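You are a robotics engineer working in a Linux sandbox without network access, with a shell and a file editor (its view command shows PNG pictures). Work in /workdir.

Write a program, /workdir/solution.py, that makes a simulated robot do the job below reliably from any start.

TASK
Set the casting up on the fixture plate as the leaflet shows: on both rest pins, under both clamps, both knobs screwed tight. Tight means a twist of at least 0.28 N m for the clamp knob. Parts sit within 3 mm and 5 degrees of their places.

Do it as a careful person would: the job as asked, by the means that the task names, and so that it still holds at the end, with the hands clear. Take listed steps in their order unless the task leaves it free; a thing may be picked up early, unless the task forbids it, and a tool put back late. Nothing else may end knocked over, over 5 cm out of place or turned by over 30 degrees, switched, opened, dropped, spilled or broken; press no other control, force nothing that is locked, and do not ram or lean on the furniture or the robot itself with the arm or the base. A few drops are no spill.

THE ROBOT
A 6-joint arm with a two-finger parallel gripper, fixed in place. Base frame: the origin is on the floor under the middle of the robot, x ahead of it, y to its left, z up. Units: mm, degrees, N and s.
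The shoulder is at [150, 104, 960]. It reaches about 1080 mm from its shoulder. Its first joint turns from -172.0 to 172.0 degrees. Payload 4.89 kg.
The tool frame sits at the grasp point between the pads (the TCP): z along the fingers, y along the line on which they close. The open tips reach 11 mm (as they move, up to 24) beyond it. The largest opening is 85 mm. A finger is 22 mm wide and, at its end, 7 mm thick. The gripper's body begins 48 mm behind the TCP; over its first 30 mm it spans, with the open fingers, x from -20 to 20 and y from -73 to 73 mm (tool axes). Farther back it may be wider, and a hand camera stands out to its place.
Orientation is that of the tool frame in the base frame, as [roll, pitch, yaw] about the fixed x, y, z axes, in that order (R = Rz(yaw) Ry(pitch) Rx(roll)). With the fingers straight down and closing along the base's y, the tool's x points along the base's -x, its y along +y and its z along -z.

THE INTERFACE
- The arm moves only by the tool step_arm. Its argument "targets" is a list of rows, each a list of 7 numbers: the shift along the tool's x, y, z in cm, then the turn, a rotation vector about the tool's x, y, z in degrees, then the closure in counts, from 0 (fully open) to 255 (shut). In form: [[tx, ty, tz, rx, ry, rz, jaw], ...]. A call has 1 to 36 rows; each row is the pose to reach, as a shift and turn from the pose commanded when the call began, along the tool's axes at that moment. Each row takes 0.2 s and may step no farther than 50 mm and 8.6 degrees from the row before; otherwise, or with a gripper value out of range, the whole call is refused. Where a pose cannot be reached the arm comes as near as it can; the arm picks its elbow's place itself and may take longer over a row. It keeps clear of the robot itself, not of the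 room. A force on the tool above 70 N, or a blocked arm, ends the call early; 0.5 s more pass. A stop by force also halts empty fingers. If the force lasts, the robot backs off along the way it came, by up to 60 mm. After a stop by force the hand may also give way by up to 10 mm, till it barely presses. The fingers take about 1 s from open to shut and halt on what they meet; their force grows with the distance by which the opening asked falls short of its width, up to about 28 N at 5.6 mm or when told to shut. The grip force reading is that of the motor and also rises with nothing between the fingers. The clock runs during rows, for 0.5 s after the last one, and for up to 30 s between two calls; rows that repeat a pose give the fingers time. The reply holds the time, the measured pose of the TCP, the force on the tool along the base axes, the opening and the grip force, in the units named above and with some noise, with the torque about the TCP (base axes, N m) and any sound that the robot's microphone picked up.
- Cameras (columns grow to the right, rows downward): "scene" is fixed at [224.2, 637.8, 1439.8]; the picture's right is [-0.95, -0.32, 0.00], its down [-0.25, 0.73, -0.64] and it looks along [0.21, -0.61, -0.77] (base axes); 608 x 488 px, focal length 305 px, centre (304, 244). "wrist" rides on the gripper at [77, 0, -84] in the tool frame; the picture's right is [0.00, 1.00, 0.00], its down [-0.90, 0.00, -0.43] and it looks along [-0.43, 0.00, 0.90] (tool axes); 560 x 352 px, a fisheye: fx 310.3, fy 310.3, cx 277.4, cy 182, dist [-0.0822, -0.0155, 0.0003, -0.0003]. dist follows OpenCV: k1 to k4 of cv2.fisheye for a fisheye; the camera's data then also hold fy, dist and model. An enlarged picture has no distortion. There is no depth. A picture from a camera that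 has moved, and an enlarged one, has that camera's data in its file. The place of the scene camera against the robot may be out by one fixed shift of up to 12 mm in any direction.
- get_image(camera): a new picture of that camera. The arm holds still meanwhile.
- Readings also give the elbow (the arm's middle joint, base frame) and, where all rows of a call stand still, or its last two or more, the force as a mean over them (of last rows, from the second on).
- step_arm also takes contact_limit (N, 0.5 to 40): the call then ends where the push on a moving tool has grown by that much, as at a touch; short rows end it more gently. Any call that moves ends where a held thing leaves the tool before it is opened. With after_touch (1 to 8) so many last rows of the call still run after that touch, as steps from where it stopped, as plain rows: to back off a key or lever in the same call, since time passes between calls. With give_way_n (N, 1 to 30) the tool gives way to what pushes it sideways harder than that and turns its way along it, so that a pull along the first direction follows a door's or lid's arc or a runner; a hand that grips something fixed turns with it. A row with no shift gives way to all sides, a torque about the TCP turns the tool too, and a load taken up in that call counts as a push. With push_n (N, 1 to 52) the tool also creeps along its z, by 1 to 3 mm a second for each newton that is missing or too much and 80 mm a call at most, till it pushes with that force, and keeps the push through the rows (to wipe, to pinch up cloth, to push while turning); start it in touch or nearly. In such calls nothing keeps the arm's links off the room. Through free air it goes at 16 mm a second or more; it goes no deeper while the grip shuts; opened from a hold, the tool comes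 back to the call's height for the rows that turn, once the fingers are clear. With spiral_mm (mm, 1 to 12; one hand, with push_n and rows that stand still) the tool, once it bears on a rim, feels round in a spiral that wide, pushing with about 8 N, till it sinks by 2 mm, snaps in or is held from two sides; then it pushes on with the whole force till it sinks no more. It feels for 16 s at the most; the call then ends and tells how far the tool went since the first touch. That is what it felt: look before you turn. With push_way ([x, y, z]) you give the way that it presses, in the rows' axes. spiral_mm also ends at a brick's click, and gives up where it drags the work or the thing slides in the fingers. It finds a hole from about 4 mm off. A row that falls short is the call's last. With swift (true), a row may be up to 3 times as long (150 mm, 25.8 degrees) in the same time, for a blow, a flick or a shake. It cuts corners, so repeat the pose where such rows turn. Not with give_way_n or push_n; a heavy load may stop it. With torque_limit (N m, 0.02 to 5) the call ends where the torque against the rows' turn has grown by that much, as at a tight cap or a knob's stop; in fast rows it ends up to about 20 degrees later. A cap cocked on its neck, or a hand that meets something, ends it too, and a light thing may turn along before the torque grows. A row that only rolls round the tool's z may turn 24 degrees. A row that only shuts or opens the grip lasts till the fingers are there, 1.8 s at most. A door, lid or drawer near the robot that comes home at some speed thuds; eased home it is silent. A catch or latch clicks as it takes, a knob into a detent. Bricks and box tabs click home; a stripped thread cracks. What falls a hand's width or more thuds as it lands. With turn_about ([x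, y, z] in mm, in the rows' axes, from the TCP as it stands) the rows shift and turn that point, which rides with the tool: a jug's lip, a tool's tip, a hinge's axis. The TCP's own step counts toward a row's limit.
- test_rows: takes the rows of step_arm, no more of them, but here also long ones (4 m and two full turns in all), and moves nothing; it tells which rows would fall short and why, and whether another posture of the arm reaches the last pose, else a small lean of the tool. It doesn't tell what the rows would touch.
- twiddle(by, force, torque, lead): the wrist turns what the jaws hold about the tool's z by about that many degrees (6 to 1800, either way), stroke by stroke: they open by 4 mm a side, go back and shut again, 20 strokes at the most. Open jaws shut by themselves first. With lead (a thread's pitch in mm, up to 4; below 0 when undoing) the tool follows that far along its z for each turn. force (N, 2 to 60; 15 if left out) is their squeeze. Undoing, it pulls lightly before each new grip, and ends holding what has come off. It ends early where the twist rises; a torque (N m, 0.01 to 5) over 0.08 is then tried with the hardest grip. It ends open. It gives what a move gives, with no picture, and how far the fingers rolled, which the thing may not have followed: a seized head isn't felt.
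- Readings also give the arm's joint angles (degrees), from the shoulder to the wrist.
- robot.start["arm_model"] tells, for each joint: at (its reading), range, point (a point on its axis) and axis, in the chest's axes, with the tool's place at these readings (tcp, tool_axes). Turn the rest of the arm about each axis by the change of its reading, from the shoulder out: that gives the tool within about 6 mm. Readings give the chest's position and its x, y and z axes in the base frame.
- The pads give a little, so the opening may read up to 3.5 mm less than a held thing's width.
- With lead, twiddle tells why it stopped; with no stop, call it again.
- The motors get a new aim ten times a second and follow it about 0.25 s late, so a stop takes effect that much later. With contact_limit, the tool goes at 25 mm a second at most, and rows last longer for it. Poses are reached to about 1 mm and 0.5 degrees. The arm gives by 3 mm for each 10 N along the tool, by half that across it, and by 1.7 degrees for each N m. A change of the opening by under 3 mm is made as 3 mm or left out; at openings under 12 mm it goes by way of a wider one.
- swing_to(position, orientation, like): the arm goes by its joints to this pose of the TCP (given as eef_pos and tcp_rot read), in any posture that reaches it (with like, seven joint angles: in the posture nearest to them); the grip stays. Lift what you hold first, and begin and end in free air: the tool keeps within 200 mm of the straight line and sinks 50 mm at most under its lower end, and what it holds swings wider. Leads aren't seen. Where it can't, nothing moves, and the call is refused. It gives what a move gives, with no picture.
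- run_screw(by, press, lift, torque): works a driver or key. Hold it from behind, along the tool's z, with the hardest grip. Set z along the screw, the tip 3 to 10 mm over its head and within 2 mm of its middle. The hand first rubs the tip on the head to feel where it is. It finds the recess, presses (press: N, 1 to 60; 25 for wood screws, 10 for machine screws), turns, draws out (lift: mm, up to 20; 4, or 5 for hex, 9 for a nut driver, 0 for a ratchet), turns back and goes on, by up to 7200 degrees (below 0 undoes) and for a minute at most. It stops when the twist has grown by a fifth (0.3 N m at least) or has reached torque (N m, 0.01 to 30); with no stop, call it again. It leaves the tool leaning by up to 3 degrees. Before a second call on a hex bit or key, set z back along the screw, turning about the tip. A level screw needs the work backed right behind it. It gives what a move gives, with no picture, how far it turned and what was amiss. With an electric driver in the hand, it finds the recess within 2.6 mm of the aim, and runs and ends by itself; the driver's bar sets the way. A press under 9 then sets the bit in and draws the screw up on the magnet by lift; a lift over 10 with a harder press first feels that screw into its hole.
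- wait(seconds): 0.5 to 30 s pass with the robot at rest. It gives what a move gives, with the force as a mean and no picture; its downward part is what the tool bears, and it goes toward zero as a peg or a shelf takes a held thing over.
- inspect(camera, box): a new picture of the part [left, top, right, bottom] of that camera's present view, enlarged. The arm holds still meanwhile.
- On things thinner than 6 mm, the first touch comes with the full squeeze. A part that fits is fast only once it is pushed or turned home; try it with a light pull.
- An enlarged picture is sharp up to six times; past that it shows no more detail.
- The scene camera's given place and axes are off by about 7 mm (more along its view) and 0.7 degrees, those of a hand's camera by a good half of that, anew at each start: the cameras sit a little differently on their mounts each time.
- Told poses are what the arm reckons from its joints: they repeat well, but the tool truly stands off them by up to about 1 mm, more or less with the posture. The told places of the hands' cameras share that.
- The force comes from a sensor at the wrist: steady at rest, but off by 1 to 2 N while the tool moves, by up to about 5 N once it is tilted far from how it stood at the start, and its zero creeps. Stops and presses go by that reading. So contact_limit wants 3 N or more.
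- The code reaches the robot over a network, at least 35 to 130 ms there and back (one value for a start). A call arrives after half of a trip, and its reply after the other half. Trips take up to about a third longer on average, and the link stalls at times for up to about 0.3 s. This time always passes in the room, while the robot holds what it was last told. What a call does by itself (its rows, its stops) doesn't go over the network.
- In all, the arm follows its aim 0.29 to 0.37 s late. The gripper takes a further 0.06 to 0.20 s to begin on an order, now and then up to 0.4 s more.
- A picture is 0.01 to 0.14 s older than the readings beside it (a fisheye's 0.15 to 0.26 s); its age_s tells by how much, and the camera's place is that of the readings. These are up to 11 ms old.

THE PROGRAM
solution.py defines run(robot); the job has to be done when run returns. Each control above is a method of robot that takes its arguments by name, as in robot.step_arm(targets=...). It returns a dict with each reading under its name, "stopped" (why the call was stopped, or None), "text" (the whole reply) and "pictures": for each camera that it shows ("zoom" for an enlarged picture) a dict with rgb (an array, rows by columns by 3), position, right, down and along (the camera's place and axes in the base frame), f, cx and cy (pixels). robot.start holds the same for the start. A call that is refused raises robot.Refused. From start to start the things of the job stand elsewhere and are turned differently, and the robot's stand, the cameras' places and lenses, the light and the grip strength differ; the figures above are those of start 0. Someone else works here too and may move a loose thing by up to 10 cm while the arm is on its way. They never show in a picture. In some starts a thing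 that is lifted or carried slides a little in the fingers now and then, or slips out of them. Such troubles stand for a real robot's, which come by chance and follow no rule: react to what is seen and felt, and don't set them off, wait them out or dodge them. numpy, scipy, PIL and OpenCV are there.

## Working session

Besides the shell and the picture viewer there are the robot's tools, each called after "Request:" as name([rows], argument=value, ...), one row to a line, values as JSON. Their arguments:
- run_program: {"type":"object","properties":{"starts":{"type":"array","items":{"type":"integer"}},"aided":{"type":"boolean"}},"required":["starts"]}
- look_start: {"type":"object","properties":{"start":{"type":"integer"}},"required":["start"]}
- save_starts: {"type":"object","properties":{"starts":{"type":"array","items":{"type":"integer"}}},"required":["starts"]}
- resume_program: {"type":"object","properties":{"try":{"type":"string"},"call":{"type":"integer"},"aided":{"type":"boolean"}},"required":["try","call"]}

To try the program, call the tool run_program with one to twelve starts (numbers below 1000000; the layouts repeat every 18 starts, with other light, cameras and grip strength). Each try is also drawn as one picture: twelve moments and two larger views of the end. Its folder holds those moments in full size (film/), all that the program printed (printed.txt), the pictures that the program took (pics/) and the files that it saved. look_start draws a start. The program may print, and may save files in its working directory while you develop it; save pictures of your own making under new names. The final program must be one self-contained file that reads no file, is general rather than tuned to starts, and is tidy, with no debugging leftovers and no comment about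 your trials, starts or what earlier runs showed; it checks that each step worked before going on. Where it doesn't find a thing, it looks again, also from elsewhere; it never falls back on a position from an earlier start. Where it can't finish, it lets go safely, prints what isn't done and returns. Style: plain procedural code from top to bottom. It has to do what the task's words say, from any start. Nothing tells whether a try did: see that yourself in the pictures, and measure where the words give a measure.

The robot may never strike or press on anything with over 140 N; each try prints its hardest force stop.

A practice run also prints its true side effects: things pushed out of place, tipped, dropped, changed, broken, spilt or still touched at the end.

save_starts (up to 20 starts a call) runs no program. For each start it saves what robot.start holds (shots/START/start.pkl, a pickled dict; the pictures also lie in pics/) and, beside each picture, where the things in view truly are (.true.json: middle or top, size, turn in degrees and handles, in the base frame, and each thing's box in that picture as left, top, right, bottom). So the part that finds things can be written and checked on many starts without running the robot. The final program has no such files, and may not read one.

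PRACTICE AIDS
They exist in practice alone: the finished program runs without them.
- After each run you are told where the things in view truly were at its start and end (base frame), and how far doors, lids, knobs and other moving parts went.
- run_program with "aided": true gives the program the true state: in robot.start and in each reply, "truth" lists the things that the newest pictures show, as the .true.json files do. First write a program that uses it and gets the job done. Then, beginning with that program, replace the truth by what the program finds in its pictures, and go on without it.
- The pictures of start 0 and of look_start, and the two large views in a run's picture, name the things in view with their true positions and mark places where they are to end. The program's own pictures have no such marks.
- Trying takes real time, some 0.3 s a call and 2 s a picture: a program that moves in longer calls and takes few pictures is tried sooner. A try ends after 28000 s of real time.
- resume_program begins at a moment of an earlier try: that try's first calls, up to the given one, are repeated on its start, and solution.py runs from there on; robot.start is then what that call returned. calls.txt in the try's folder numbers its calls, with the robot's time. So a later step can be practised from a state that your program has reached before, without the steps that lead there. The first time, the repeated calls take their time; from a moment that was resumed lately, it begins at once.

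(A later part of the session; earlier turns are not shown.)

```bash
cd /workdir; sed -n 560,1060p solution.py
```

```text
    def misfit(values):
        state["mount"] = nudged(np.eye(4), values[:6])
        plate["pose"] = nudged(first_guess, np.insert(values[6:], 3, [0, 0]))
        return np.concatenate([(project(picture, placed(plate["pose"], holes)) - pixels).ravel()
                               for picture, holes, pixels in sightings]
                              + [values[:6] / [20, 20, 20, 2, 2, 2], values[6:] / 100])

    own_poses = [(picture, plate_by_holes(picture)) for picture in pictures]
    sightings = [(picture, *hole_sightings(picture, pose, 2)) for picture, pose in own_poses if pose is not None]
    values = least_squares(misfit, np.zeros(10), loss="soft_l1", f_scale=0.3).x
    misfit(values)
    sightings = [(picture, *hole_sightings(picture, plate["pose"], 1.6)) for picture in pictures]
    errors = misfit(least_squares(misfit, values, loss="soft_l1", f_scale=0.3).x)
    if sum(len(holes) >= 6 for _, holes, _ in sightings) < 3 or np.median(abs(errors)) > 0.8:
        raise Setback("the plate's holes weren't seen clearly")
    state["bench"] = plate["pose"][2, 3] - PLATE_THICKNESS


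# ------------------------------------------------- fitting shapes to pictures

def chroma(picture):
    """Each pixel's red and blue against its green, and its brightness, as logarithms."""
    logs = np.log(picture["smooth"] + 4)
    return logs[..., ::2] - logs[..., 1:2], logs.max(2)


def ramp(value, none, full):
    return np.clip((value - none) / (full - none), 0, 1).astype(np.float32)


def tint(picture, colour):
    """How surely each pixel has the colour. The bench's wood gives the white balance."""
    if "tints" not in picture:
        ratios, level = chroma(picture)
        red, blue = np.moveaxis(ratios - state["wood"], -1, 0)
        size = int(50 * picture["f"] / (camera_pose(picture)[2, 3] - state["bench"]))
        dip = cv2.morphologyEx(level, cv2.MORPH_CLOSE, np.ones((size, size), np.uint8)) - level
        neutral = ramp(blue - red, 0.1, 0.4)
        tints = {"blue": np.minimum(ramp(blue - red, 0.65, 1.0), ramp(-red, 0.24, 0.38)),
                 "red": np.minimum(ramp(red, 0.14, 0.28), ramp(red + blue, 0.2, 0.38)),
                 "orange": ramp(red - blue, 0.15, 0.4)}
        plain = 1 - np.max(list(tints.values()), axis=0)
        on_wood = 1 - outline_mask(picture, [p for p in surroundings() if p["colour"] in ("grey", "pale", "printed")])
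        tints["black"] = plain * np.maximum(ramp(dip + 0.6 * neutral, 0.78, 1.12),
                                            on_wood * ramp(blue - red, 0.28, 0.42))
        tints["pale"] = plain * ramp(blue - red, 0.17, 0.32) * ramp(level - np.median(level), -0.6, -0.3)
        tints["printed"] = tints["pale"]
        tints["wood"] = ramp(np.hypot(1.5 * red, blue), 0.3, 0.18)
        picture["tints"] = tints
    return picture["tints"][colour]


def outline_points(picture, kind, pose, others):
    """Points on the visible outline of a thing: their places, pixels, outward ways and colours."""
    eye, pieces = camera_pose(picture)[:3, 3], solid(SHAPES[kind], pose)
    found = []
    for model, piece in zip(SHAPES[kind], pieces):
        edges = model["edges"] @ pose[:3, :3].T
        edges[:, 0] += pose[:3, 3]
        edges = edges[np.einsum("ijk,ik->ij", edges[:, 2:], edges[:, 0] - eye).prod(1) < 0]
        for other, margin in [(p, 0.2) for p in pieces if p is not piece] + [(p, 1) for p in others]:
            entry = ray_entry(other, eye, edges[:, 0], margin)
            edges = edges[np.isinf(entry) if other["colour"] == piece["colour"] else entry > 1]
        points = edges[:, 0]
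        pixels = project(picture, points)
        ways = unit(project(picture, points + 0.1 * edges[:, 1]) - pixels) @ [[0, 1], [-1, 0]]
        outward = project(picture, points + 0.1 * (edges[:, 2] + edges[:, 3])) - pixels
        ways *= np.sign((ways * outward).sum(1, keepdims=True))
        seen = in_frame(picture, pixels, 4)
        if seen.any():
            found.append((points[seen], pixels[seen], ways[seen], piece["colour"]))
    return found


def edge_offsets(picture, pixels, ways, colour, search):
    """How many pixels out along each way the colour ends; nan where no edge shows."""
    steps = np.arange(-search - 3, search + 3.1, 0.5)
    lines = pixels[:, None] + ways[:, None] * steps[:, None]
    values = np.maximum(sample(picture["smooth"], lines), 0)
    slope = norm(np.gradient(values, axis=1), axis=2)
    contrast = (slope / (norm(values, axis=2) + 25))[:, 5:-5]
    merit = np.sqrt(contrast) * (1 - 0.35 * (steps[5:-5] / search) ** 2)
    if colour != "steel":
        share = np.clip(sample(tint(picture, colour), lines), 0, 1)
        merit *= (0.15 + share[:, :-10]) * (1.3 - share[:, 10:])
    peaks = (slope[:, 5:-5] > slope[:, 4:-6]) & (slope[:, 5:-5] >= slope[:, 6:-4]) & (contrast > 0.012)
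    index = (merit * peaks).argmax(1) + 5
    before, at, after = (slope[np.arange(len(index)), index + k] for k in (-1, 0, 1))
    offsets = steps[index] + 0.25 * (after - before) / np.maximum(2 * at - before - after, 1e-6)
    return np.where(peaks.any(1), offsets, np.nan)


# How far from an outline an edge is looked for, round by round.
BROAD, NARROW = (4, 3, 2, 2, 1.2, 0.8), (1.6, 1.2, 0.8)


def fit_outline(kind, pose, pictures, others, firmness, searches=BROAD):
    """Shifts and turns a thing till its outline lies on the pictures' edges.

    firmness is a 6 x 6 matrix that weighs any step away from the given pose.
    Returns the new pose and the share of the outline that the pictures bear out.
    """
    first, support = pose, 0.0
    extent = max(piece["radius"] + norm(piece["middle"]) for piece in SHAPES[kind]) + 10
    in_line = []
    for picture in pictures:
        eye = camera_pose(picture)[:3, 3]
        in_line.append([p for p in others + picture["fingers"]
                        if norm(np.cross(unit(pose[:3, 3] - eye), p["middle"] - eye)) < p["radius"] + extent])
    for search in searches:
        rows, misses, allowed = [], [], []
        for picture, near in zip(pictures, in_line):
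            scale = picture["f"] / norm(pose[:3, 3] - camera_pose(picture)[:3, 3])
            for points, pixels, ways, colour in outline_points(picture, kind, pose, near):
                pull = ((project(picture, points[:, None] + 0.1 * np.eye(3)) - pixels[:, None])
                        * ways[:, None]).sum(2) * 10 / scale
                rows.append(np.c_[pull, np.radians(np.cross(points - pose[:3, 3], pull))])
                misses.append(edge_offsets(picture, pixels, ways, colour, max(search * scale, 2)) / scale)
                allowed.append(np.full(len(points), max(0.35, 0.8 / scale)))
        if sum(map(len, rows)) < 12:
            return pose, 0.0
        rows, allowed = np.concatenate(rows), np.concatenate(allowed)
        misses = np.nan_to_num(np.concatenate(misses), nan=1e3)
        step = np.zeros(6)
        for spread in search * np.array([1, 0.7, 0.5, 0.35, 0.3]):
            weights = 1 / (1 + ((misses - rows @ step) / np.maximum(spread, allowed)) ** 2)
            step = np.linalg.lstsq(np.r_[rows * weights[:, None], firmness],
                                   np.r_[misses * weights, firmness @ difference(first, pose)], rcond=None)[0]
        pose, support = nudged(pose, step), np.mean(abs(misses - rows @ step) < allowed)
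    return pose, support


def middle_of(kind, pose):
    return placed(pose, SHAPES[kind][0]["middle"])


def lowest_point(kind, pose):
    return min(placed(pose, piece["corners"])[:, 2].min() for piece in SHAPES[kind])


def colour_gain(picture, colour, others, scale):
    """A shrunk picture that is positive where the colour shows and nothing known explains it."""
    known = outline_mask(picture, picture["fingers"] + [p for p in others if p["colour"] == colour], scale)
    share = cv2.resize(tint(picture, colour), known.shape[::-1], interpolation=cv2.INTER_AREA)
    return np.where(known, np.minimum(2 * share - 1, 0), 2 * share - 1)


def main_mask(picture, kind, pose, scale=1.0):
    """The pixels at which a thing shows its main colour; steel passes for black."""
    shape = [piece for piece in SHAPES[kind] if piece["colour"] != "orange"]
    return outline_mask(picture, solid(shape, pose), scale)


EDGE_WAYS = np.array([(np.cos(a), np.sin(a)) for a in np.radians(range(0, 180, 15))], np.float32)


def edge_maps(picture, scale):
    """Shrunk pictures, each showing the edges that face one way."""
    image = picture["smooth"]
    down, right = np.gradient(image, axis=(0, 1))
    slopes = np.array([norm(right * way[0] + down * way[1], axis=2) for way in EDGE_WAYS])
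    steepest = slopes.max(0) + 1e-6
    clear = ramp(steepest / (norm(image, axis=2) + 25), 0.015, 0.05)
    spread = np.ones((int(1.5 / scale) | 1,) * 2, np.uint8)
    maps = [cv2.dilate(clear * (slope / steepest) ** 12, spread) for slope in slopes]
    return np.array([cv2.GaussianBlur(cv2.resize(one, None, fx=scale, fy=scale, interpolation=cv2.INTER_AREA),
                                      (0, 0), 0.7) for one in maps])


SEARCH_REACH = 24


def search_view(picture, kind, spot, others):
    """What a picture shows round a spot, at a millimetre to the pixel."""
    scale = norm(spot - camera_pose(picture)[:3, 3]) / picture["f"]
    edges = np.pad(edge_maps(picture, scale), ((0,), (SEARCH_REACH,), (SEARCH_REACH,)))
    return {"picture": picture, "scale": scale, "gain": colour_gain(picture, SHAPES[kind][0]["colour"], others, scale),
            "edges": sliding_window_view(edges, (2 * SEARCH_REACH + 1,) * 2, (1, 2))}


def likely_poses(kind, rotations, spot, offsets, views):
    """Each rotation at the offset from the spot where it suits the views best, with a score; the best first."""
    moves = [(project(view["picture"], spot + offsets) - project(view["picture"], spot)) * view["scale"]
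             for view in views]
    moves = np.clip(np.round(moves).astype(int) + SEARCH_REACH, 0, 2 * SEARCH_REACH)
    found = []
    for rotation in rotations:
        pose = shift(spot - middle_of(kind, rotation)) @ rotation
        scores = np.where(lowest_point(kind, pose) + offsets[:, 2] > state["bench"] - 3, 0.0, -9)
        for view, move in zip(views, moves):
            mask = main_mask(view["picture"], kind, pose, view["scale"]).astype(np.float32)
            match = 0.3 * cv2.matchTemplate(np.pad(view["gain"], SEARCH_REACH), mask, cv2.TM_CCORR) / (mask.sum() + 1)
            outline = outline_points(view["picture"], kind, pose, [])
            if outline:
                pixels, ways = (np.concatenate([piece[k] for piece in outline]) for k in (1, 2))
                columns, rows = ((pixels + 0.5) * view["scale"]).astype(int).T
                match += view["edges"][abs(ways @ EDGE_WAYS.T).argmax(1), rows, columns].mean(0)
            scores += match[move[:, 1], move[:, 0]]
        found.append((scores.max(), shift(offsets[scores.argmax()]) @ pose))
    return sorted(found, key=lambda one: -one[0])


# The sides to which each kind of part is tried tilted.
PART_SIDES = {"pin": (0,), "knob": (0, 30), "casting": (0, 90), "clamp": (0, 90, 180, 270)}


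def credibility(kind, pose, others):
    """0 for a part that would stick in the plate or the bench, below 1 if it would float or stick in another."""
    own, bench = solid(SHAPES[kind], pose), solid(BENCH, shift(0, 0, state["bench"]))
    body, bodies = ([piece for piece in pieces if piece["colour"] != "steel"] for pieces in (own, others))
    if gap(own, bench) < -3 or gap(body, [piece for piece in others if piece["colour"] == "grey"]) < -3:
        return 0
    return 0.8 if gap(own, others + bench) > 3.5 or gap(body, bodies) < -5 else 1


def shows_right_side(picture, pose):
    """The casting's outline is alike from above and below, but only its boss ends in bare metal."""
    facing = unit(camera_pose(picture)[:3, 3] - pose[:3, 3]) @ pose[:3, 2]
    ring = [placed(pose @ turn(0, 0, way), [13.5, 0, 30 * (facing > 0)]) for way in range(0, 360, 15)]
    red = np.mean(sample(tint(picture, "red"), project(picture, [ring])) > 0.5)
    return abs(facing) < 0.6 or (red < 0.5 if facing > 0 else red > 0.85)


def recognise(kinds, spot, pictures, others):
    """The part, of kinds of one colour, that the pictures show near the spot; or None."""
    offsets = np.mgrid[-18:18:25j, -18:18:25j, -18:18:25j].reshape(3, -1).T
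    views = [search_view(picture, kinds[0], spot, others) for picture in pictures]
    results = []
    for kind in kinds:
        starts = []
        for tilt in (0, 23, 45, 63, 90, 127, 155, 180):
            rotations = [turn(0, 0, heading) @ turn(0, tilt, 0) @ turn(0, 0, side)
                         for side in PART_SIDES[kind][:4 if tilt % 180 else 1] for heading in range(0, 360, 15)]
            starts += likely_poses(kind, rotations, spot, offsets, views)[:2 if tilt % 180 else 1]
        starts = [pose for _, pose in starts[:1] + sorted(starts[1:], key=lambda one: -one[0])[:3]]
        middle = shift(SHAPES[kind][0]["middle"])
        for start in starts + [pose @ middle @ turn(180, 0, 0) @ inv(middle) for pose in starts]:
            pose, support = fit_outline(kind, start, pictures, others, 0.03 * np.eye(6))
            gains = np.concatenate([view["gain"][main_mask(view["picture"], kind, pose, view["scale"]) > 0]
                                    for view in views])
            if (support > 0.6 and gains.sum() > 0.1 * len(gains) and credibility(kind, pose, others)
                    and (kind != "casting" or any(shows_right_side(picture, pose) for picture in pictures))):
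                score = support * gains.sum() ** 0.5 * credibility(kind, pose, others)
                results.append((score, {"kind": kind, "pose": pose}))
    return max(results, key=lambda result: result[0])[1] if results else None


# ------------------------------------------------------- looking for things

# The steps of the leaflet, in their order: a name, the kind of part, and its pose on the plate.
PLACES = [("first rest pin", "pin", shift(-BUSH_X, 0, -13)),
          ("second rest pin", "pin", shift(BUSH_X, 0, -13)),
          ("casting", "casting", shift(0, 0, 9)),
          ("first clamp", "clamp", shift(-STUD_X, 0, 0)),
          ("second clamp", "clamp", shift(STUD_X, 0, 0) @ turn(0, 0, 180)),
          ("first knob", "knob", shift(-STUD_X, 0, 37)),
          ("second knob", "knob", shift(STUD_X, 0, 37))]
FLAT_ON_BENCH = np.diag([0.05, 0.05, 100, 100, 100, 0.05])

# Rounds of wide pictures: the hand's roll, and the points looked at, in the plate's frame.
SURVEY_ROUNDS = [(0, [(-230, 50), (0, -20), (230, 50)]),
                 (0, [(330, 220), (260, -130), (0, 90), (-260, -130), (-330, 220)]),
                 (70, [(-420, 20), (-120, 60), (0, -220), (120, 60), (420, 20)]),
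                 (-70, [(200, 120), (0, 0), (-200, 120)])]


def plate_pose():
    return state["things"][0]["pose"]


def parts(*kinds):
    return [thing for thing in state["things"] if thing["kind"] in (kinds or PART_SIDES)]


def forget(*things):
    state["things"] = [other for other in state["things"] if not any(other is thing for thing in things)]


def gap_between(thing, other):
    return gap(*(solid(SHAPES[one["kind"]], one["pose"]) for one in (thing, other)))


def misplacement(thing, place):
    """How far a part is off a place: sideways, upward, and in degrees."""
    off = inv(plate_pose() @ place) @ thing["pose"]
    twist = angle(off[:3, 0], np.array([1.0, 0, 0]))
    twist = {"clamp": twist, "casting": min(twist, 180 - twist)}.get(thing["kind"], 0)
    step = middle_of(thing["kind"], off) - middle_of(thing["kind"], np.eye(4))
    return norm(step[:2]), step[2], max(angle(off[:3, 2], UP), twist)


def place_of(thing):
    """The name of the place in which a part sits, or None. A knob may still be high on its stud."""
    for name, kind, place in PLACES:
        aside, above, degrees = misplacement(thing, place)
        highest, steepest = (9.5, 8) if kind == "knob" else (2.2, 4.2)
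        if kind == thing["kind"] and aside < 2.2 and -2.2 < above < highest and degrees < steepest:
            return name
    return None


def occupant(name):
    return next((thing for thing in parts() if place_of(thing) == name), None)


def picture_of(robot, kind, spot):
    return close_picture(robot, spot, 75 if kind == "casting" else 54)


def look_closely(robot, kind, spot, earlier, others):
    """An enlarged picture of a spot, with a free line of sight and from a new direction.

    Once a setback has come twice, the views are varied, in case one of them misled.
    """
    ring = spot + [(x, y, 0) for x in (-12, 0, 12) for y in (-12, 0, 12)]
    near = [piece for piece in others if norm(piece["middle"] - spot) < piece["radius"] + 100]
    old_eyes = [camera_pose(picture)[:3, 3] for picture in earlier]
    variety = 80 * (len(state["setbacks"]) > len(set(state["setbacks"])))

    def drawback(view):
        eye = (view @ CAMERA)[:3, 3]
        hidden = sum(np.mean(ray_entry(piece, eye, ring, 0) < 1) for piece in near)
        sameness = sum(max(0, 45 - angle(eye - spot, old - spot)) for old in old_eyes)
        return (300 * hidden + 10 * sameness + 4 * max(0, angle(eye - spot, UP) - 30) + norm(eye - spot)
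                + 0.5 * norm(difference(view, state["tool"])[3:]) + state["dice"].uniform(0, variety))

    views = [viewpoint(spot, distance, roll, tilt) for distance in (230, 280, 360)
             for roll in range(-150, 151, 30) for tilt in (-35, -20, -5, 10, 25)]
    everything = obstacles()
    for view in sorted(filter(reachable, views), key=drawback):
        if gap(moving_solid(view), everything) >= 30 and view[2, 3] > state["bench"] + 100:
            travel(robot, view)
            return picture_of(robot, kind, spot)
    return None


def examine(robot, kinds, spot):
    """Looks at a spot from several sides, and notes the part that is there."""
    pictures, others = [], surroundings()
    for _ in range(3):
        pictures.append(look_closely(robot, kinds[0], spot, pictures, others))
        if pictures[-1] is None:
            return
        thing = recognise(kinds, spot, pictures[-2:], others) if len(pictures) > 1 else None
        if thing:
            state["things"].append(thing)
            return


def check_seat(robot, thing):
    """Measures a fitted part from two sides. It is forgotten if it doesn't sit in its place."""
    kind, pictures, others = thing["kind"], [], surroundings(thing)
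    set_fingers(robot, WIDE_OPEN)
    for _ in range(2):
        pictures += filter(None, [look_closely(robot, kind, middle_of(kind, thing["pose"]), pictures, others)])
    fits = [fit_outline(kind, thing["pose"] @ turn(0, 0, spin), pictures, others, 0.3 * np.eye(6), searches)
            for spin in ((0, 15, 30, 45) if kind == "knob" else (0,)) for searches in (NARROW, BROAD)]
    thing["pose"], support = max(fits, key=lambda fit: fit[1])
    seated = support > 0.6 and place_of(thing) is not None
    if not seated:
        forget(thing)
    return seated


def unhidden(picture, points, pieces, margin):
    """Whether the line of sight through each point misses all the pieces."""
    eye = camera_pose(picture)[:3, 3]
    return np.all([np.isinf(ray_entry(piece, eye, points, margin)) for piece in pieces], axis=0)


def find_furniture(pictures, afresh):
    """Notes the leaflet and the two pale racks, as far as the pictures show them. The racks are fixed."""
    bench, grid = plate_pose() @ shift(0, 0, -PLATE_THICKNESS), level_grid(480, 360, 4)
    for kind, height, half_x, half_y in (("leaflet", 0, 210, 30), ("rack", 15, 55, 18), ("bar", 25, 55, 11)):
        if parts(kind) and not (afresh and kind == "leaflet"):
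            continue
        points, known = placed(bench, grid + height * UP).reshape(-1, 3), surroundings(*parts(kind))
        pale, weight = 0, 1e-3
        for picture in pictures:
            pixels, steepness = project(picture, points), unit(camera_pose(picture)[:3, 3] - points)[:, 2]
            seen = in_frame(picture, pixels) & unhidden(picture, points, known + picture["fingers"], 3)
            trust = (seen * steepness ** 4).reshape(grid.shape[:2])
            pale += trust * (2 * sample(tint(picture, "pale"), pixels.reshape(*trust.shape, 2)) - 1)
            weight += trust
        matches, middle = [], half_y if kind == "leaflet" else 0
        for heading in range(-45, 46, 3) if kind == "leaflet" else range(0, 180, 6):
            x, y, _ = np.moveaxis(placed(turn(0, 0, -heading), level_grid(half_x + 40, half_x + 40, 4)), -1, 0)
            outside = np.maximum(abs(x) - half_x, abs(y - middle) - half_y)
            border = (abs(outside - 10) < 7) & (y < (middle or np.inf))
            scores = zone_share(pale / weight, outside < 0) - zone_share(pale / weight, border)
            matches.append((scores.max(), heading, scores.argmax()))
        score, heading, cell = max(matches)
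        if score > 0.9:
            pose = bench @ shift(grid.reshape(-1, 3)[cell]) @ turn(0, 0, heading)
            pose, _ = fit_outline(kind, pose, pictures, known, FLAT_ON_BENCH, (8, 5, 3, 2))
            forget(*parts(kind))
            state["things"].append({"kind": kind, "pose": pose})


def bench_share(picture, spot):
    """How much of the ground round a spot shows as wood or known things; the unseen counts half."""
    ring = np.array([placed(turn(0, 0, way), [radius, 0, 0]) for way in range(0, 360, 10) for radius in (45, 70)])
    ring += [*spot[:2], state["bench"]]
    pixels = project(picture, ring)
    seen = in_frame(picture, pixels) & unhidden(picture, ring, picture["fingers"], 3)
    wood = sample(tint(picture, "wood"), pixels[None])[0] > 0.5
    return np.where(seen, wood | ~unhidden(picture, ring, surroundings(), 3), 0.5).mean()


def strange_spots(picture, colour):
    """Spots at which the picture shows a colour that nothing known explains, each with a doubt."""
    eye, (slab, *known) = camera_pose(picture)[:3, 3], surroundings()
    pixels = np.argwhere(tint(picture, colour) > 0.5)[:, ::-1]
    points = on_level(picture, pixels, state["bench"])
    ground = eye[2] + (state["bench"] - eye[2]) * np.minimum(ray_entry(slab, eye, points, 0), 1)
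    known = [piece for piece in known if colour == "black" or piece["colour"] in (colour, "printed")]
    strange = unhidden(picture, points, known + picture["fingers"], 3)
    if colour == "black":
        strange &= abs(ground - slab["middle"][2]) > PLATE_THICKNESS / 2 - 0.1
    pixels, ground = pixels[strange], ground[strange]
    mask = np.zeros(picture["smooth"].shape[:2], np.uint8)
    mask[pixels[:, 1], pixels[:, 0]] = 1
    mask = cv2.morphologyEx(mask, cv2.MORPH_CLOSE, disc(35 if colour == "red" else 3))
    labels = cv2.connectedComponents(mask)[1][pixels[:, 1], pixels[:, 0]]
    depths = cv2.distanceTransform(mask, cv2.DIST_L2, 3)[pixels[:, 1], pixels[:, 0]]
    spots = []
    for own in (labels == label for label in np.unique(labels)):
        base = ground[own].mean()
        for height in (17, 48) if base > state["bench"] + 10 else (17,):
            for doubt, pixel in ((height, pixels[own].mean(0)), (height + 60, pixels[own][depths[own].argmax()])):
                spot = on_level(picture, pixel, base + height)
                size, slant = norm(spot - eye) / picture["f"], angle(eye - spot, UP)
                if (220 < own.sum() * size ** 2 < 6000 and depths[own].max() * size > 5 and slant < 55
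                        and in_frame(picture, pixel, 14) and bench_share(picture, spot) > 0.6):
                    spots.append((doubt + slant + 30 * (not in_frame(picture, pixels[own], 1).all()), spot))
    return spots


def lacking(*kinds):
    return any(len(parts(kind)) < sum(kind == wanted for _, wanted, _ in PLACES) for kind in kinds)


def find_parts(robot, pictures, colour, kinds):
    """Examines the spots of a colour in the pictures, the clearest first, while parts of it are lacking."""
    tried = []
    while lacking(*kinds) and len(tried) < 8:
        spots = [(doubt, spot) for picture in pictures for doubt, spot in strange_spots(picture, colour)
                 if all(norm(spot - other) > 15 for other in tried)]
        if not spots:
            return
        tried.append(min(spots, key=lambda one: one[0])[1])
        examine(robot, kinds, tried[-1])


def survey(robot):
    """Finds out afresh where everything on the bench is."""
    set_fingers(robot, WIDE_OPEN)
    for number, (roll, points) in enumerate(SURVEY_ROUNDS):
        pictures = []
        for x, y in points:
            point = placed(plate_pose(), [x, y, -PLATE_THICKNESS])
            views = [viewpoint(point, 450, roll, tilt) for tilt in range(10, -30, -5)]
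            for view in [view for view in views if reachable(view) and gap(moving_solid(view), obstacles()) >= 30][:1]:
                travel(robot, view)
                pictures.append(wide_picture(robot))
        if number == 0:
            grid = placed(plate_pose(), level_grid(350, 160, 10) - PLATE_THICKNESS * UP)
            seen = [(picture, project(picture, grid)) for picture in pictures]
            state["wood"] = np.median(np.concatenate([sample(chroma(picture)[0], pixels)[in_frame(picture, pixels)]
                                                      for picture, pixels in seen]), axis=0)
            forget(*[thing for thing in parts() if not place_of(thing)])
            state["overview"] = pictures
        find_furniture(pictures, number == 0)
        for thing in parts("casting", "clamp", "knob") if number == 0 else ():
            check_seat(robot, thing)
        find_parts(robot, pictures, "red", ("casting",))
        find_parts(robot, pictures, "blue", ("clamp",))
        for thing in parts("pin") if number == 0 else ():
            if parts("casting") and gap_between(thing, parts("casting")[0]) > 25:
                check_seat(robot, thing)
        find_parts(robot, pictures, "black", ("pin", "knob"))
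        if not lacking(*PART_SIDES):
            return


# ------------------------------------------------------------ planning grips

ALL_ROUND = range(0, 360, 15)

# Where the pads may take a part: a drawback, the point between them, how far the tips
# reach past it, the width there, and the turns of the hand about the part's axis.
HOLDS = {
    "pin": [(0, (0, 0, 17.5), 3, 24, ALL_ROUND)],
    "knob": [(0, (0, 0, 20), 9, 36, range(0, 360, 60)), (30, (0, 0, 20), 3, 36, range(0, 360, 60)),
             (60, (0, 0, 20), -1.5, 36, range(0, 360, 60)), (90, (0, 0, 20), 5, 40, range(30, 360, 60))],
    "casting": [(0, (0, 0, 9), 7, 42, (0, 180)), (40, (0, 0, 23), 5, 37, ALL_ROUND),
                (70, (0, 0, 24), 2, 37, ALL_ROUND)],
    "clamp": [(abs(x + 8), (x, 0, 31), 7, 26, (0, 180)) for x in (-8, -18, 2, -28)]
             + [(50, (-31, 0, 24), 5, 26, (0, 180)), (60, (-11, 0, 31), 1, 26, (0, 180)),
                (70, (-33, 0, 14), 5, 26, (0, 180)), (90, (-3.5, 0, 31), 6, 70, (90, 270)),
```

```bash
cd /workdir; sed -n 1060,1600p solution.py
```

```text
                (70, (-33, 0, 14), 5, 26, (0, 180)), (90, (-3.5, 0, 31), 6, 70, (90, 270)),
                (110, (-3.5, 0, 31), 1, 70, (90, 270)), (180, (-33, 0, 11), 6, 11, (90, 270))],
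}

# The ways a part can rest on the bench, the handiest first: its tilt, and the sides that it tilts to.
RESTS = {"pin": [(0, [0]), (63, ALL_ROUND), (127, ALL_ROUND)],
         "knob": [(0, [0]), (57, range(30, 360, 60)), (90, range(0, 360, 30)), (180, [0])],
         "casting": [(0, [0]), (90, [0, 90, 180, 270]), (180, [0])],
         "clamp": [(23, [0]), (5, [0]), (90, [90, 180, 270]), (180, [0])]}
SPINS_IN_PLACE = {"pin": range(0, 360, 30), "knob": range(0, 360, 30), "casting": (0, 180), "clamp": (0,)}
APPROACH = 45
STEEPEST_LEAN = 60
FIRST_TURN = 200
ROOMS_WANTED = (3.9, 2.4, 1.2)


@lru_cache(maxsize=None)
def grips(kind):
    """Each way to hold a part, with the tool's pose in the part's frame."""
    return [{"drawback": drawback + 5 * abs(aside), "width": width,
             "tool": (shift(point) @ turn(0, 0, spin) @ turn(0, pitch, 0)
                      @ shift(aside, 0, depth - tip_reach(width)))}
            for drawback, point, depth, width, spins in HOLDS[kind]
            for spin in spins for pitch in np.arange(0, 360, 11.25) for aside in (0, -3, 3, -6, 6)]


def lean_of(tool):
    return angle(tool[:3, 2], -UP)


def room_for_hand(tool, width, own, others, plays):
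    """The room that the hand has at a grip and on its way there, and the opening that gives most."""
    back = -APPROACH * tool[:3, 2]
    best = -1, WIDE_OPEN
    if (reachable(tool) and reachable(shift(back) @ tool) and reachable(shift(30 * UP) @ tool)
            and gap(solid(finger_shape(width), tool), others, 0.8) >= 0.8
            and gap(solid(HAND_BODY, tool, back) + arm_solid(tool), others, 10) >= 10):
        for play in plays:
            opening = min(width + 2 * play, WIDE_OPEN)
            fingers = finger_shape(opening)
            if play > best[0] and gap(solid(fingers, tool), others, 0.8) >= 0.8:
                room = min(gap(solid(fingers, tool @ shift(0, 0, -3), back), others, play),
                           gap(solid(fingers, tool, back), own, play) + 0.3)
                best = max(best, (room, opening))
    return best


def grips_from_above(kind, pose):
    """The grips that come from above, with more drawback the more they lean or resemble a failed one."""
    found = []
    for grip in grips(kind):
        tool = pose @ grip["tool"]
        if lean_of(tool) < STEEPEST_LEAN and reachable(tool):
            failures = sum(norm(difference(tool, failed)) < 35 for failed in state["failed grips"])
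            found.append(dict(grip, drawback=grip["drawback"] + lean_of(tool) ** 2 / 40 + 100 * failures
                              + abs(posture(tool)[6]) / 15))
    return found


def first_with_room(thing, taken, choices, useful=lambda goal: True):
    """Of choices (drawback, grip, poses to bring the part to), the best for which the hand has room.

    taken is the part's pose once the fingers have shut on it.
    """
    kind, others, rooms = thing["kind"], obstacles(thing), {}

    def room(pose, grip):
        tool, lying = pose @ grip["tool"], thing["pose"] if pose is taken else pose
        key = tool.round(2).tobytes(), grip["width"]
        if key not in rooms:
            plays = (6, 4, 2.5) if np.allclose(lying, pose) else (12, 17, 22)
            rooms[key] = room_for_hand(tool, grip["width"], solid(SHAPES[kind], lying), others, plays)
        return rooms[key]

    for wanted in ROOMS_WANTED:
        for _, grip, goals in sorted(choices, key=lambda choice: choice[0]):
            for goal in goals if room(taken, grip)[0] >= wanted else ():
                if room(goal, grip)[0] >= wanted and useful(goal):
                    return {"thing": thing, "grip": grip, "taken": taken, "goal": goal,
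                            "opening before": room(taken, grip)[1], "opening after": room(goal, grip)[1]}
    return None


def plan_fitting(thing, place):
    """A plan to bring a part to its place with one grip, or None."""
    kind, choices = thing["kind"], []
    goals = [plate_pose() @ place @ turn(0, 0, spin) for spin in SPINS_IN_PLACE[kind]]
    best_roll, leeway, steepest = {"knob": (-FIRST_TURN / 2, 55, 1), "pin": (0, 170, 1)}.get(kind, (0, 170, 35))
    for grip in grips_from_above(kind, thing["pose"]):
        lean = lean_of(goals[0] @ grip["tool"])
        for goal in goals if lean < steepest else ():
            off = abs(posture(goal @ grip["tool"])[6] - best_roll)
            if off < leeway:
                choices.append((grip["drawback"] + lean + off / 15, grip, [goal]))
    return first_with_room(thing, thing["pose"], choices)


def free_spots(thing):
    """Bare spots on the bench within easy reach, the best first."""
    others = surroundings(thing)
    spots = placed(plate_pose(), level_grid(360, 220, 30).reshape(-1, 3) - PLATE_THICKNESS * UP)
    rated = [(gap(solid(SHAPES["pin"][:1], shift(spot)), others, 90)
              - abs(placed(inv(plate_pose()), spot)) @ [0.03, 0.12, 0]
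              - max(0, abs(norm((spot - state["shoulder"])[:2]) - 600) - 80) / 3, spot) for spot in spots]
    found = []
    for merit, spot in sorted(rated, key=lambda one: -one[0]):
        if (len(found) < 3 and merit > 20 and all(norm(spot - other) > 80 for other in found)
                and max(bench_share(picture, spot) for picture in state["overview"]) > 0.93):
            found.append(spot)
    return found


def resting_poses(thing, tilt, side, spots):
    """Poses in which a part rests on the bench at the spots, clear of all else."""
    kind, others, poses = thing["kind"], surroundings(thing), []
    for spot in spots:
        for heading in range(0, 360, 30):
            pose = turn(0, 0, heading) @ turn(0, tilt, 0) @ turn(0, 0, -side)
            pose = shift(spot - [*middle_of(kind, pose)[:2], lowest_point(kind, pose)]) @ pose
            if gap(solid(SHAPES[kind], pose), others) >= 25:
                poses.append(pose)
    return poses


def plan_setting_down(thing, rests, skew=0, useful=lambda goal: True):
    """A plan to bring a part to a free spot, in the first of the rests that one grip can give; or None.

    With a skew the hand comes askew by that angle, and the shutting fingers swivel the part.
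    """
    middle = shift(middle_of(thing["kind"], thing["pose"]))
    taken = middle @ turn(0, 0, skew) @ inv(middle) @ thing["pose"]
    spots, candidates = free_spots(thing), grips_from_above(thing["kind"], taken)
    bench = solid(BENCH, shift(0, 0, state["bench"]))
    for tilt, sides in rests:
        choices = []
        for goals in filter(None, (resting_poses(thing, tilt, side, spots) for side in sides)):
            for grip in candidates:
                tool = goals[0] @ grip["tool"]
                if (abs(tool[2, 1]) < 0.45 and lean_of(tool) < STEEPEST_LEAN
                        and gap(solid(finger_shape(grip["width"]), tool), bench, 1) >= 1):
                    facing = np.array(goals)[:, :3, :3] @ (grip["tool"][:3, 0] - 2 * grip["tool"][:3, 2])
                    order = np.argsort((facing * unit(np.array(goals)[:, :3, 3] - state["shoulder"]))[:, :2].sum(1))
                    choices.append((grip["drawback"] + lean_of(tool) ** 2 / 40 + 60 * abs(tool[2, 1]),
                                    grip, [goals[index] for index in order]))
        plan = first_with_room(thing, taken, choices, useful)
        if plan:
            return plan
    return None


def handier_rests(thing):
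    return [rest for rest in RESTS[thing["kind"]] if rest[0] < angle(thing["pose"][:3, 2], UP) - 25]


def plan_moving(thing, place):
    """A plan to stand a part more upright, or else to lay it where the next grip gets further; or None."""
    verdicts = {}

    def useful(goal):
        if goal.tobytes() not in verdicts and len(verdicts) < 24:
            pose, thing["pose"] = thing["pose"], goal
            verdicts[goal.tobytes()] = (not handier_rests(thing) or plan_fitting(thing, place)
                                        or plan_setting_down(thing, handier_rests(thing)))
            thing["pose"] = pose
        return verdicts.get(goal.tobytes(), True)

    handier = handier_rests(thing)
    others = [rest for rest in RESTS[thing["kind"]] if rest not in handier]
    return plan_setting_down(thing, handier) or plan_setting_down(thing, others, 0, useful)


def next_plans(kind, place):
    """Attempts at a plan, the best first: to fit a part, to clear its way, or to lay it handier."""
    loose = [thing for thing in parts() if not place_of(thing)]
    wanted = [thing for thing in loose if thing["kind"] == kind]
    if not wanted:
        raise Setback(f"no loose {kind} was found")
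    way_in = solid(SHAPES[kind], plate_pose() @ place, 60 * UP)

    def in_the_way(distance):
        return [thing for thing in loose if gap(solid(SHAPES[thing["kind"]], thing["pose"]), way_in) < distance]

    for thing in wanted:
        if all(other is thing for other in in_the_way(6)):
            yield plan_fitting(thing, place)
    neighbours = [thing for thing in loose
                  if thing["kind"] != kind and any(gap_between(thing, other) < 25 for other in wanted)]
    for thing in in_the_way(25) + wanted + neighbours:
        yield plan_moving(thing, place) if thing["kind"] == kind else plan_setting_down(thing, RESTS[thing["kind"]])
    for skew in (15, -15, 28, -28, 40, -40):
        for thing in wanted:
            yield plan_setting_down(thing, RESTS[kind], skew)


# ---------------------------------------------------------- handling parts

# How high over its place a part first meets the bush, the pins or the stud.
ENTRY = {"pin": 13, "casting": 12, "clamp": 23, "knob": 11}
THREAD_PITCH = 1.25
THREAD_START = 8

# Openings of the fingers: clear of a knob, and riding up its lobes as they slip round it.
CLEAR_OF_KNOB, SLIPPING = 52, 38.3

# Twists in N m. The knobs are tightened in stages, by turns, so that neither tips the casting.
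# They are spun down to each of two twists, and then pulled tight, with a second grip if need be.
SPINNING_DOWN, UNDOING = (0.12, 0.42), 1.5
TIGHT, WELL_TIGHT = 0.28, 0.47
STAGES = len(SPINNING_DOWN) + 2


def holding():
    return state["held"] is not None and state["reply"]["grip_width"] > 6


def measure_in_hand(robot):
    """Looks how the held part sits between the fingers, since it may have slid."""
    thing, tool = state["held"], state["tool"]
    kind, pose = thing["kind"], tool @ thing["in hand"]
    if not holding():
        raise Setback(f"the {kind} slipped out of the fingers")
    pictures, others = [picture_of(robot, kind, middle_of(kind, pose))], surroundings()
    tool_axes = np.kron(np.eye(2), tool[:3, :3].T)
    pads = shift(placed(tool, [0, 0, tip_reach(state["reply"]["grip_width"]) - 7]))
    down = unit(np.cross(tool[:3, 1], np.cross(tool[:3, 1], UP)))
    new, support = fit_outline(kind, pose, pictures, others, np.diag([2, 1, 2, 3, 1, 3]) @ tool_axes, NARROW)
    fits, sliding = [(new, support + 0.04)], np.diag([0.6, 1, 0.3, 3, 0.15, 2]) @ tool_axes
    for swing in sorted(range(-90, 91, 6), key=abs):
        swung = pads @ turn(swing * tool[:3, 1]) @ inv(pads) @ pose
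        fits += [fit_outline(kind, shift(slide * down) @ swung, pictures, others, sliding) for slide in (0, 4, 8)]
        if max(support for _, support in fits) > 0.82:
            break
    new, support = max(fits, key=lambda fit: fit[1] - min(
        0.15, abs(tool_axes @ difference(fit[0], pose)) @ [0.02, 0, 0.005, 0, 0.01, 0]))
    if support > 0.58:
        thing["in hand"] = inv(tool) @ new
    return support > 0.58


def tool_for(goal, height):
    """The tool pose that holds the part at a height over a goal."""
    return shift(height * UP) @ goal @ inv(state["held"]["in hand"])


def height_over(goal):
    return (state["tool"] @ state["held"]["in hand"] - goal)[2, 3]


def pick_up(robot, plan):
    thing, grip = plan["thing"], plan["grip"]
    kind, pose = thing["kind"], thing["pose"]
    tool = plan["taken"] @ grip["tool"]
    state["failed grips"].append(tool)
    set_fingers(robot, plan["opening before"])
    travel(robot, tool @ shift(0, 0, -APPROACH))
    picture = picture_of(robot, kind, middle_of(kind, pose))
    seen, support = fit_outline(kind, pose, [picture], surroundings(thing), np.diag([0.3, 0.3, 5, 5, 5, 0.1]))
    if support < 0.5 or norm(middle_of(kind, seen) - middle_of(kind, pose)) > 2:
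        raise Setback(f"the {kind} is no longer where it was")
    if move(robot, tool, 4, contact_limit=6) and norm((state["tool"] - tool)[:3, 3]) > 2:
        raise Setback(f"the fingers met something on their way to the {kind}")
    short = (inv(state["tool"]) @ tool)[:3, 3] * [1, 0, 1]
    set_fingers(robot, SHUT)
    if abs(state["reply"]["grip_width"] - grip["width"] + 0.5) > 3.2:
        raise Setback(f"the fingers didn't close on the {kind}")
    forget(thing)
    state["held"] = {"kind": kind, "in hand": shift(short) @ inv(grip["tool"])}
    stopped = move(robot, shift(30 * UP) @ state["tool"], 5, contact_limit=25)
    if stopped:
        raise Setback(stopped)
    state["failed grips"].pop()


def carry(robot, goal, height):
    """Brings the held part over a goal, allowing for the way it now sits in the fingers."""
    measure_in_hand(robot)
    travel(robot, tool_for(goal, height + 18))
    for clearance in (12, 9, 8):
        if not measure_in_hand(robot):
            raise Setback("the part in the hand doesn't look as it should")
        target = tool_for(goal, height + clearance)
        settled = norm(difference(target, state["tool"])[[0, 1, 3, 4]]) < 2.5
        if not reachable(target, 5) or lean_of(target) > STEEPEST_LEAN + 5:
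            raise Setback("the part has turned too far in the fingers")
        stopped = move(robot, target, 5, contact_limit=10)
        if stopped:
            raise Setback(stopped)
        if settled:
            return


def let_go(robot, opening):
    """Opens the fingers and draws them back. Returns the part, as it was left."""
    thing = {"kind": state["held"]["kind"], "pose": state["tool"] @ state["held"]["in hand"]}
    set_fingers(robot, opening)
    state["held"] = None
    state["things"].append(thing)
    stopped = move(robot, state["tool"] @ shift(0, 0, -APPROACH), 5, contact_limit=15)
    if stopped:
        raise Setback(stopped)
    return thing


def set_down(robot, plan):
    """Moves a part to a free spot, and looks how it has come to rest."""
    pick_up(robot, plan)
    carry(robot, plan["goal"], 0)
    move(robot, tool_for(plan["goal"], -1.2), 2, contact_limit=4)
    thing = let_go(robot, plan["opening after"])
    set_fingers(robot, WIDE_OPEN)
    travel(robot, shift(40 * UP) @ state["tool"])
    forget(thing)
    examine(robot, (thing["kind"],), middle_of(thing["kind"], thing["pose"]))


def insert(robot, goal):
    """Lowers the held part into its place; where it lands on a rim, it feels for the way in."""
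    kind = state["held"]["kind"]
    home = THREAD_START if kind == "knob" else 0
    for _ in range(3):
        carry(robot, goal, ENTRY[kind])
        move(robot, tool_for(goal, home - 1.5), 2.5, contact_limit=7)
        if holding() and height_over(goal) > max(ENTRY[kind] - 5, home + 1.5):
            down = (-state["tool"][2, :3]).tolist()
            follow(robot, [state["tool"]] * 3, push_n=9, push_way=down, spiral_mm=3.5)
            found = (state["tool"] @ state["held"]["in hand"] - goal)[:3, 3]
            move(robot, shift(found) @ tool_for(goal, 0), 2, contact_limit=7)
        if holding() and home + 1.5 < height_over(goal) < ENTRY[kind] - 2:
            move(robot, shift((home - 1 - height_over(goal)) * UP) @ state["tool"], 2, contact_limit=18)
        if not holding():
            raise Setback(f"the {kind} slipped out of the fingers")
        if height_over(goal) < home + (1.7 if kind == "knob" else 3):
            return
        move(robot, shift((ENTRY[kind] + 15 - height_over(goal)) * UP) @ state["tool"], 5, contact_limit=25)
    raise Setback(f"the {kind} didn't go in")


def start_thread(robot, goal):
    """Gives the held knob its first turn about the stud, with a light push."""
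    on_stud = shift(goal[:3, 3])
    poses = [on_stud @ turn(0, 0, -degrees) @ inv(on_stud) @ state["tool"] for degrees in range(8, FIRST_TURN + 1, 8)]
    follow(robot, poses, push_n=4)


def fit_part(robot, kind, place):
    """Brings a loose part to its place; first it moves what is in the way, or stands the part up."""
    for _ in range(7):
        plan = next(filter(None, next_plans(kind, place)), None)
        if not plan:
            raise Setback(f"the hand can't get at the {kind}")
        if place_of({"kind": kind, "pose": plan["goal"]}):
            break
        set_down(robot, plan)
    else:
        raise Setback(f"no grip brings the {kind} to its place")
    pick_up(robot, plan)
    insert(robot, plan["goal"])
    if kind == "knob":
        start_thread(robot, plan["goal"])
    if not check_seat(robot, let_go(robot, plan["opening after"])):
        raise Setback(f"the {kind} doesn't sit in its place")


def go_over_knob(robot, knob, place):
    """Brings the open hand over a knob that is on its stud. Returns the tool pose that grips it."""
    position = placed(plate_pose() @ place, [0, 0, max(0, misplacement(knob, place)[1]) + 10 + tip_reach(36)])
    on_flats = frame(unit(knob["pose"][:3, 0] * [1, 1, 0]), -UP, position)
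    tool = min((on_flats @ turn(0, 0, spin) for spin in range(0, 360, 60)), key=lambda pose: abs(posture(pose)[6]))
    set_fingers(robot, CLEAR_OF_KNOB)
    travel(robot, tool @ shift(0, 0, -APPROACH))
    return tool


def spin_knob(robot, knob, place, way, torque):
    """Spins a knob down (way 1) or up (-1) its stud, till something ends it; returns what."""
    height, tool = max(0, misplacement(knob, place)[1]), go_over_knob(robot, knob, place)
    for _ in range(6):
        degrees = min(900, 200 + 360 * height / THREAD_PITCH) if way > 0 else -900
        stopped = move(robot, tool, 4, contact_limit=8) or note(
            robot.twiddle(by=degrees, force=20, torque=torque, lead=THREAD_PITCH * way))["stopped"]
        sunk = min(height, state["reply"].get("fingers rolled", 0) / 360 * THREAD_PITCH)
        height -= sunk
        knob["pose"] = shift(-sunk * UP) @ knob["pose"]
        tool = tool_pose(tool[:3, 3] - sunk * UP, -UP, posture(state["tool"])[6])
        if stopped:
            return stopped
    return "it turns without end"


def twist_at_rest(robot):
    """The twist about the upright, once the drag of turning has died away."""
    robot.wait(seconds=1.5)
    return np.mean([note(robot.wait(seconds=0.5 + k / 30))["torque"][2] for k in range(4)])


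def pull_tight(robot, knob, place):
    """Turns a snug knob on in small, slow steps, till it is well tight or the fingers slip round it.

    Returns the greatest twist that it has borne at rest.
    """
    stopped = move(robot, go_over_knob(robot, knob, place), 4, contact_limit=8)
    if stopped:
        raise Setback(stopped)
    zero, twists, borne = twist_at_rest(robot), [], 0
    set_fingers(robot, SHUT)
    for step in range(24):
        stopped = follow(robot, [state["tool"] @ turn(0, 0, degrees) for degrees in np.linspace(0.25, 3, 12)])
        twists.append(twist_at_rest(robot) - zero)
        borne = max(borne, sum(twists[-4:]) / 4)
        if stopped or borne >= WELL_TIGHT or (step > 4 and state["reply"]["grip_width"] > SLIPPING):
            break
    set_fingers(robot, CLEAR_OF_KNOB)
    return borne


def tighten(robot, knob, place):
    """Takes a knob through its next stage, and looks that it bears on the clamp."""
    stage, twist = knob.get("stages done", 0), knob.get("twist", 0)
    if stage < len(SPINNING_DOWN):
        ending = spin_knob(robot, knob, place, 1, SPINNING_DOWN[stage])
        if "rose to the torque" not in ending:
            raise Setback(f"the knob didn't screw down: {ending}")
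    else:
        twist = max(twist, pull_tight(robot, knob, place))
    move(robot, state["tool"] @ shift(0, 0, -APPROACH), 5, contact_limit=15)
    if not check_seat(robot, knob):
        raise Setback("the knob doesn't sit in its place")
    if misplacement(knob, place)[1] > 2.2:
        take_off(robot, knob, place)
        raise Setback("the knob jammed high on its stud")
    if stage == STAGES - 1 and twist < TIGHT:
        knob["stages done"] = 1
        raise Setback("the knob didn't get tight")
    knob.update({"stages done": STAGES if twist >= WELL_TIGHT else stage + 1, "twist": twist})


def take_off(robot, knob, place):
    """Unscrews a knob; it is in the hand afterwards."""
    knob.update({"stages done": 0, "twist": 0})
    spin_knob(robot, knob, place, -1, UNDOING)
    if state["reply"]["grip_width"] < 42:
        forget(knob)
        state.update(opening=SHUT, held={"kind": "knob", "in hand": inv(state["tool"]) @ knob["pose"]})


# ----------------------------------------------------------------- the job

def undone():
    """What is still to be done, in words."""
    things = [(name, kind, occupant(name)) for name, kind, _ in PLACES]
    return ([f"the {name} isn't in its place" for name, _, thing in things if not thing]
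            + [f"the {name} isn't tight" for name, kind, thing in things
               if kind == "knob" and thing and thing.get("stages done", 0) < STAGES])


def do_job(robot):
    if not state["calibrated"]:
        state["things"] = [{"kind": "plate", "pose": find_plate(robot)}]
        state["bench"] = plate_pose()[2, 3] - PLATE_THICKNESS
        calibrate(robot, state["things"][0])
        state["calibrated"] = True
    survey(robot)
    for number, (name, _, place) in enumerate(PLACES[-2:]):
        if occupant(name) and not (occupant("casting") and occupant(PLACES[number - 4][0])):
            take_off(robot, occupant(name), place)
            raise Setback(f"a part under the {name} is out of its place")
    for name, kind, place in PLACES:
        if not occupant(name):
            fit_part(robot, kind, place)
    for stage in range(STAGES):
        for name, _, place in PLACES[-2:]:
            if occupant(name).get("stages done", 0) == stage:
                tighten(robot, occupant(name), place)
    if not all([check_seat(robot, thing) for thing in parts("casting", "clamp")]):
        raise Setback("a part has shifted")


def free_hand(robot):
    """Lowers what the hand still holds till it rests, lets go, and lifts the hand clear."""
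    if holding():
        move(robot, shift(25 * UP) @ state["tool"], 5, contact_limit=20)
        for spot in free_spots(None):
            target = shift(spot + 110 * UP - state["tool"][:3, 3]) @ state["tool"]
            if reachable(target):
                with suppress(Setback):
                    travel(robot, target)
                    break
        move(robot, shift((state["bench"] - state["tool"][2, 3]) * UP) @ state["tool"], 3, contact_limit=4)
    state["held"] = None
    if state["opening"] == SHUT:
        set_fingers(robot, min(WIDE_OPEN, state["reply"]["grip_width"] + 10))
    if gap(moving_solid(state["tool"]), obstacles(), 60) < 60:
        move(robot, state["tool"] @ shift(0, 0, -APPROACH), 5, contact_limit=20)


def worth_another_go():
    """False after very many setbacks, or when the same one keeps coming with nothing gained."""
    setbacks = state["setbacks"]
    return len(setbacks) < 24 and setbacks[-5:].count(setbacks[-1]) < 5


def run(robot):
    start = robot.start
    state.update({"shoulder": np.add(start["chest position"], start["arm_model"]["point"][0]),
                  "bench": USUAL_BENCH_HEIGHT, "mount": np.eye(4), "calibrated": False, "things": [],
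                  "held": None, "opening": WIDE_OPEN, "failed grips": [], "setbacks": [],
                  "dice": np.random.default_rng(0)})
    note(start)
    state["lens"] = picture_from(start, "wrist", True)
    while not state["setbacks"] or worth_another_go():
        try:
            do_job(robot)
            break
        except (Setback, robot.Refused, ValueError, cv2.error) as setback:
            print("Setback:", setback)
            state["setbacks"].append((str(setback), len(undone())))
            with suppress(robot.Refused):
                free_hand(robot)
    if undone():
        print("Not done:", "; ".join(undone()))
    else:
        twists = " and ".join(f"{occupant(name)['twist']:.2f}" for name, _, _ in PLACES[-2:])
        print(f"The casting is clamped; its knobs bear at least {twists} N m.")
```

```bash
cd /workdir; grep -n -i -E "debug|keep\(|verbose|open\(|truth|pickle|imwrite|\.save" solution.py; python -m pyflakes solution.py 2>&1 | head; python - <<'E'
import ast,re,collections
src=open('solution.py').read(); t=ast.parse(src)
names=[]
for n in t.body:
    if isinstance(n,(ast.FunctionDef,ast.ClassDef)): names.append(n.name)
    elif isinstance(n,ast.Assign):
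        for x in ast.walk(n.targets[0]):
            if isinstance(x,ast.Name): names.append(x.id)
    elif isinstance(n,(ast.Import,ast.ImportFrom)):
        names+= [a.asname or a.name for a in n.names]
uses=collections.Counter(x.id for x in ast.walk(t) if isinstance(x,ast.Name) and isinstance(x.ctx,ast.Load))
print("unused:",[n for n in names if not uses[n]])
for f in ast.walk(t):
    if isinstance(f,ast.FunctionDef):
        st={x.id for x in ast.walk(f) if isinstance(x,ast.Name) and isinstance(x.ctx,ast.Store)}|{a.arg for a in f.args.args}
        ld={x.id for x in ast.walk(f) if isinstance(x,ast.Name) and isinstance(x.ctx,ast.Load)}
        if st-ld-{'_'}: print(f.name, st-ld)
print("longest line",max(map(len,src.splitlines())), "triple blanks", src.count("\n\n\n\n"))
E
cp solution.py keep/solution_final_a.py
```

```text
python3.13: No module named pyflakes
unused: ['run']
longest line 119 triple blanks 0
```

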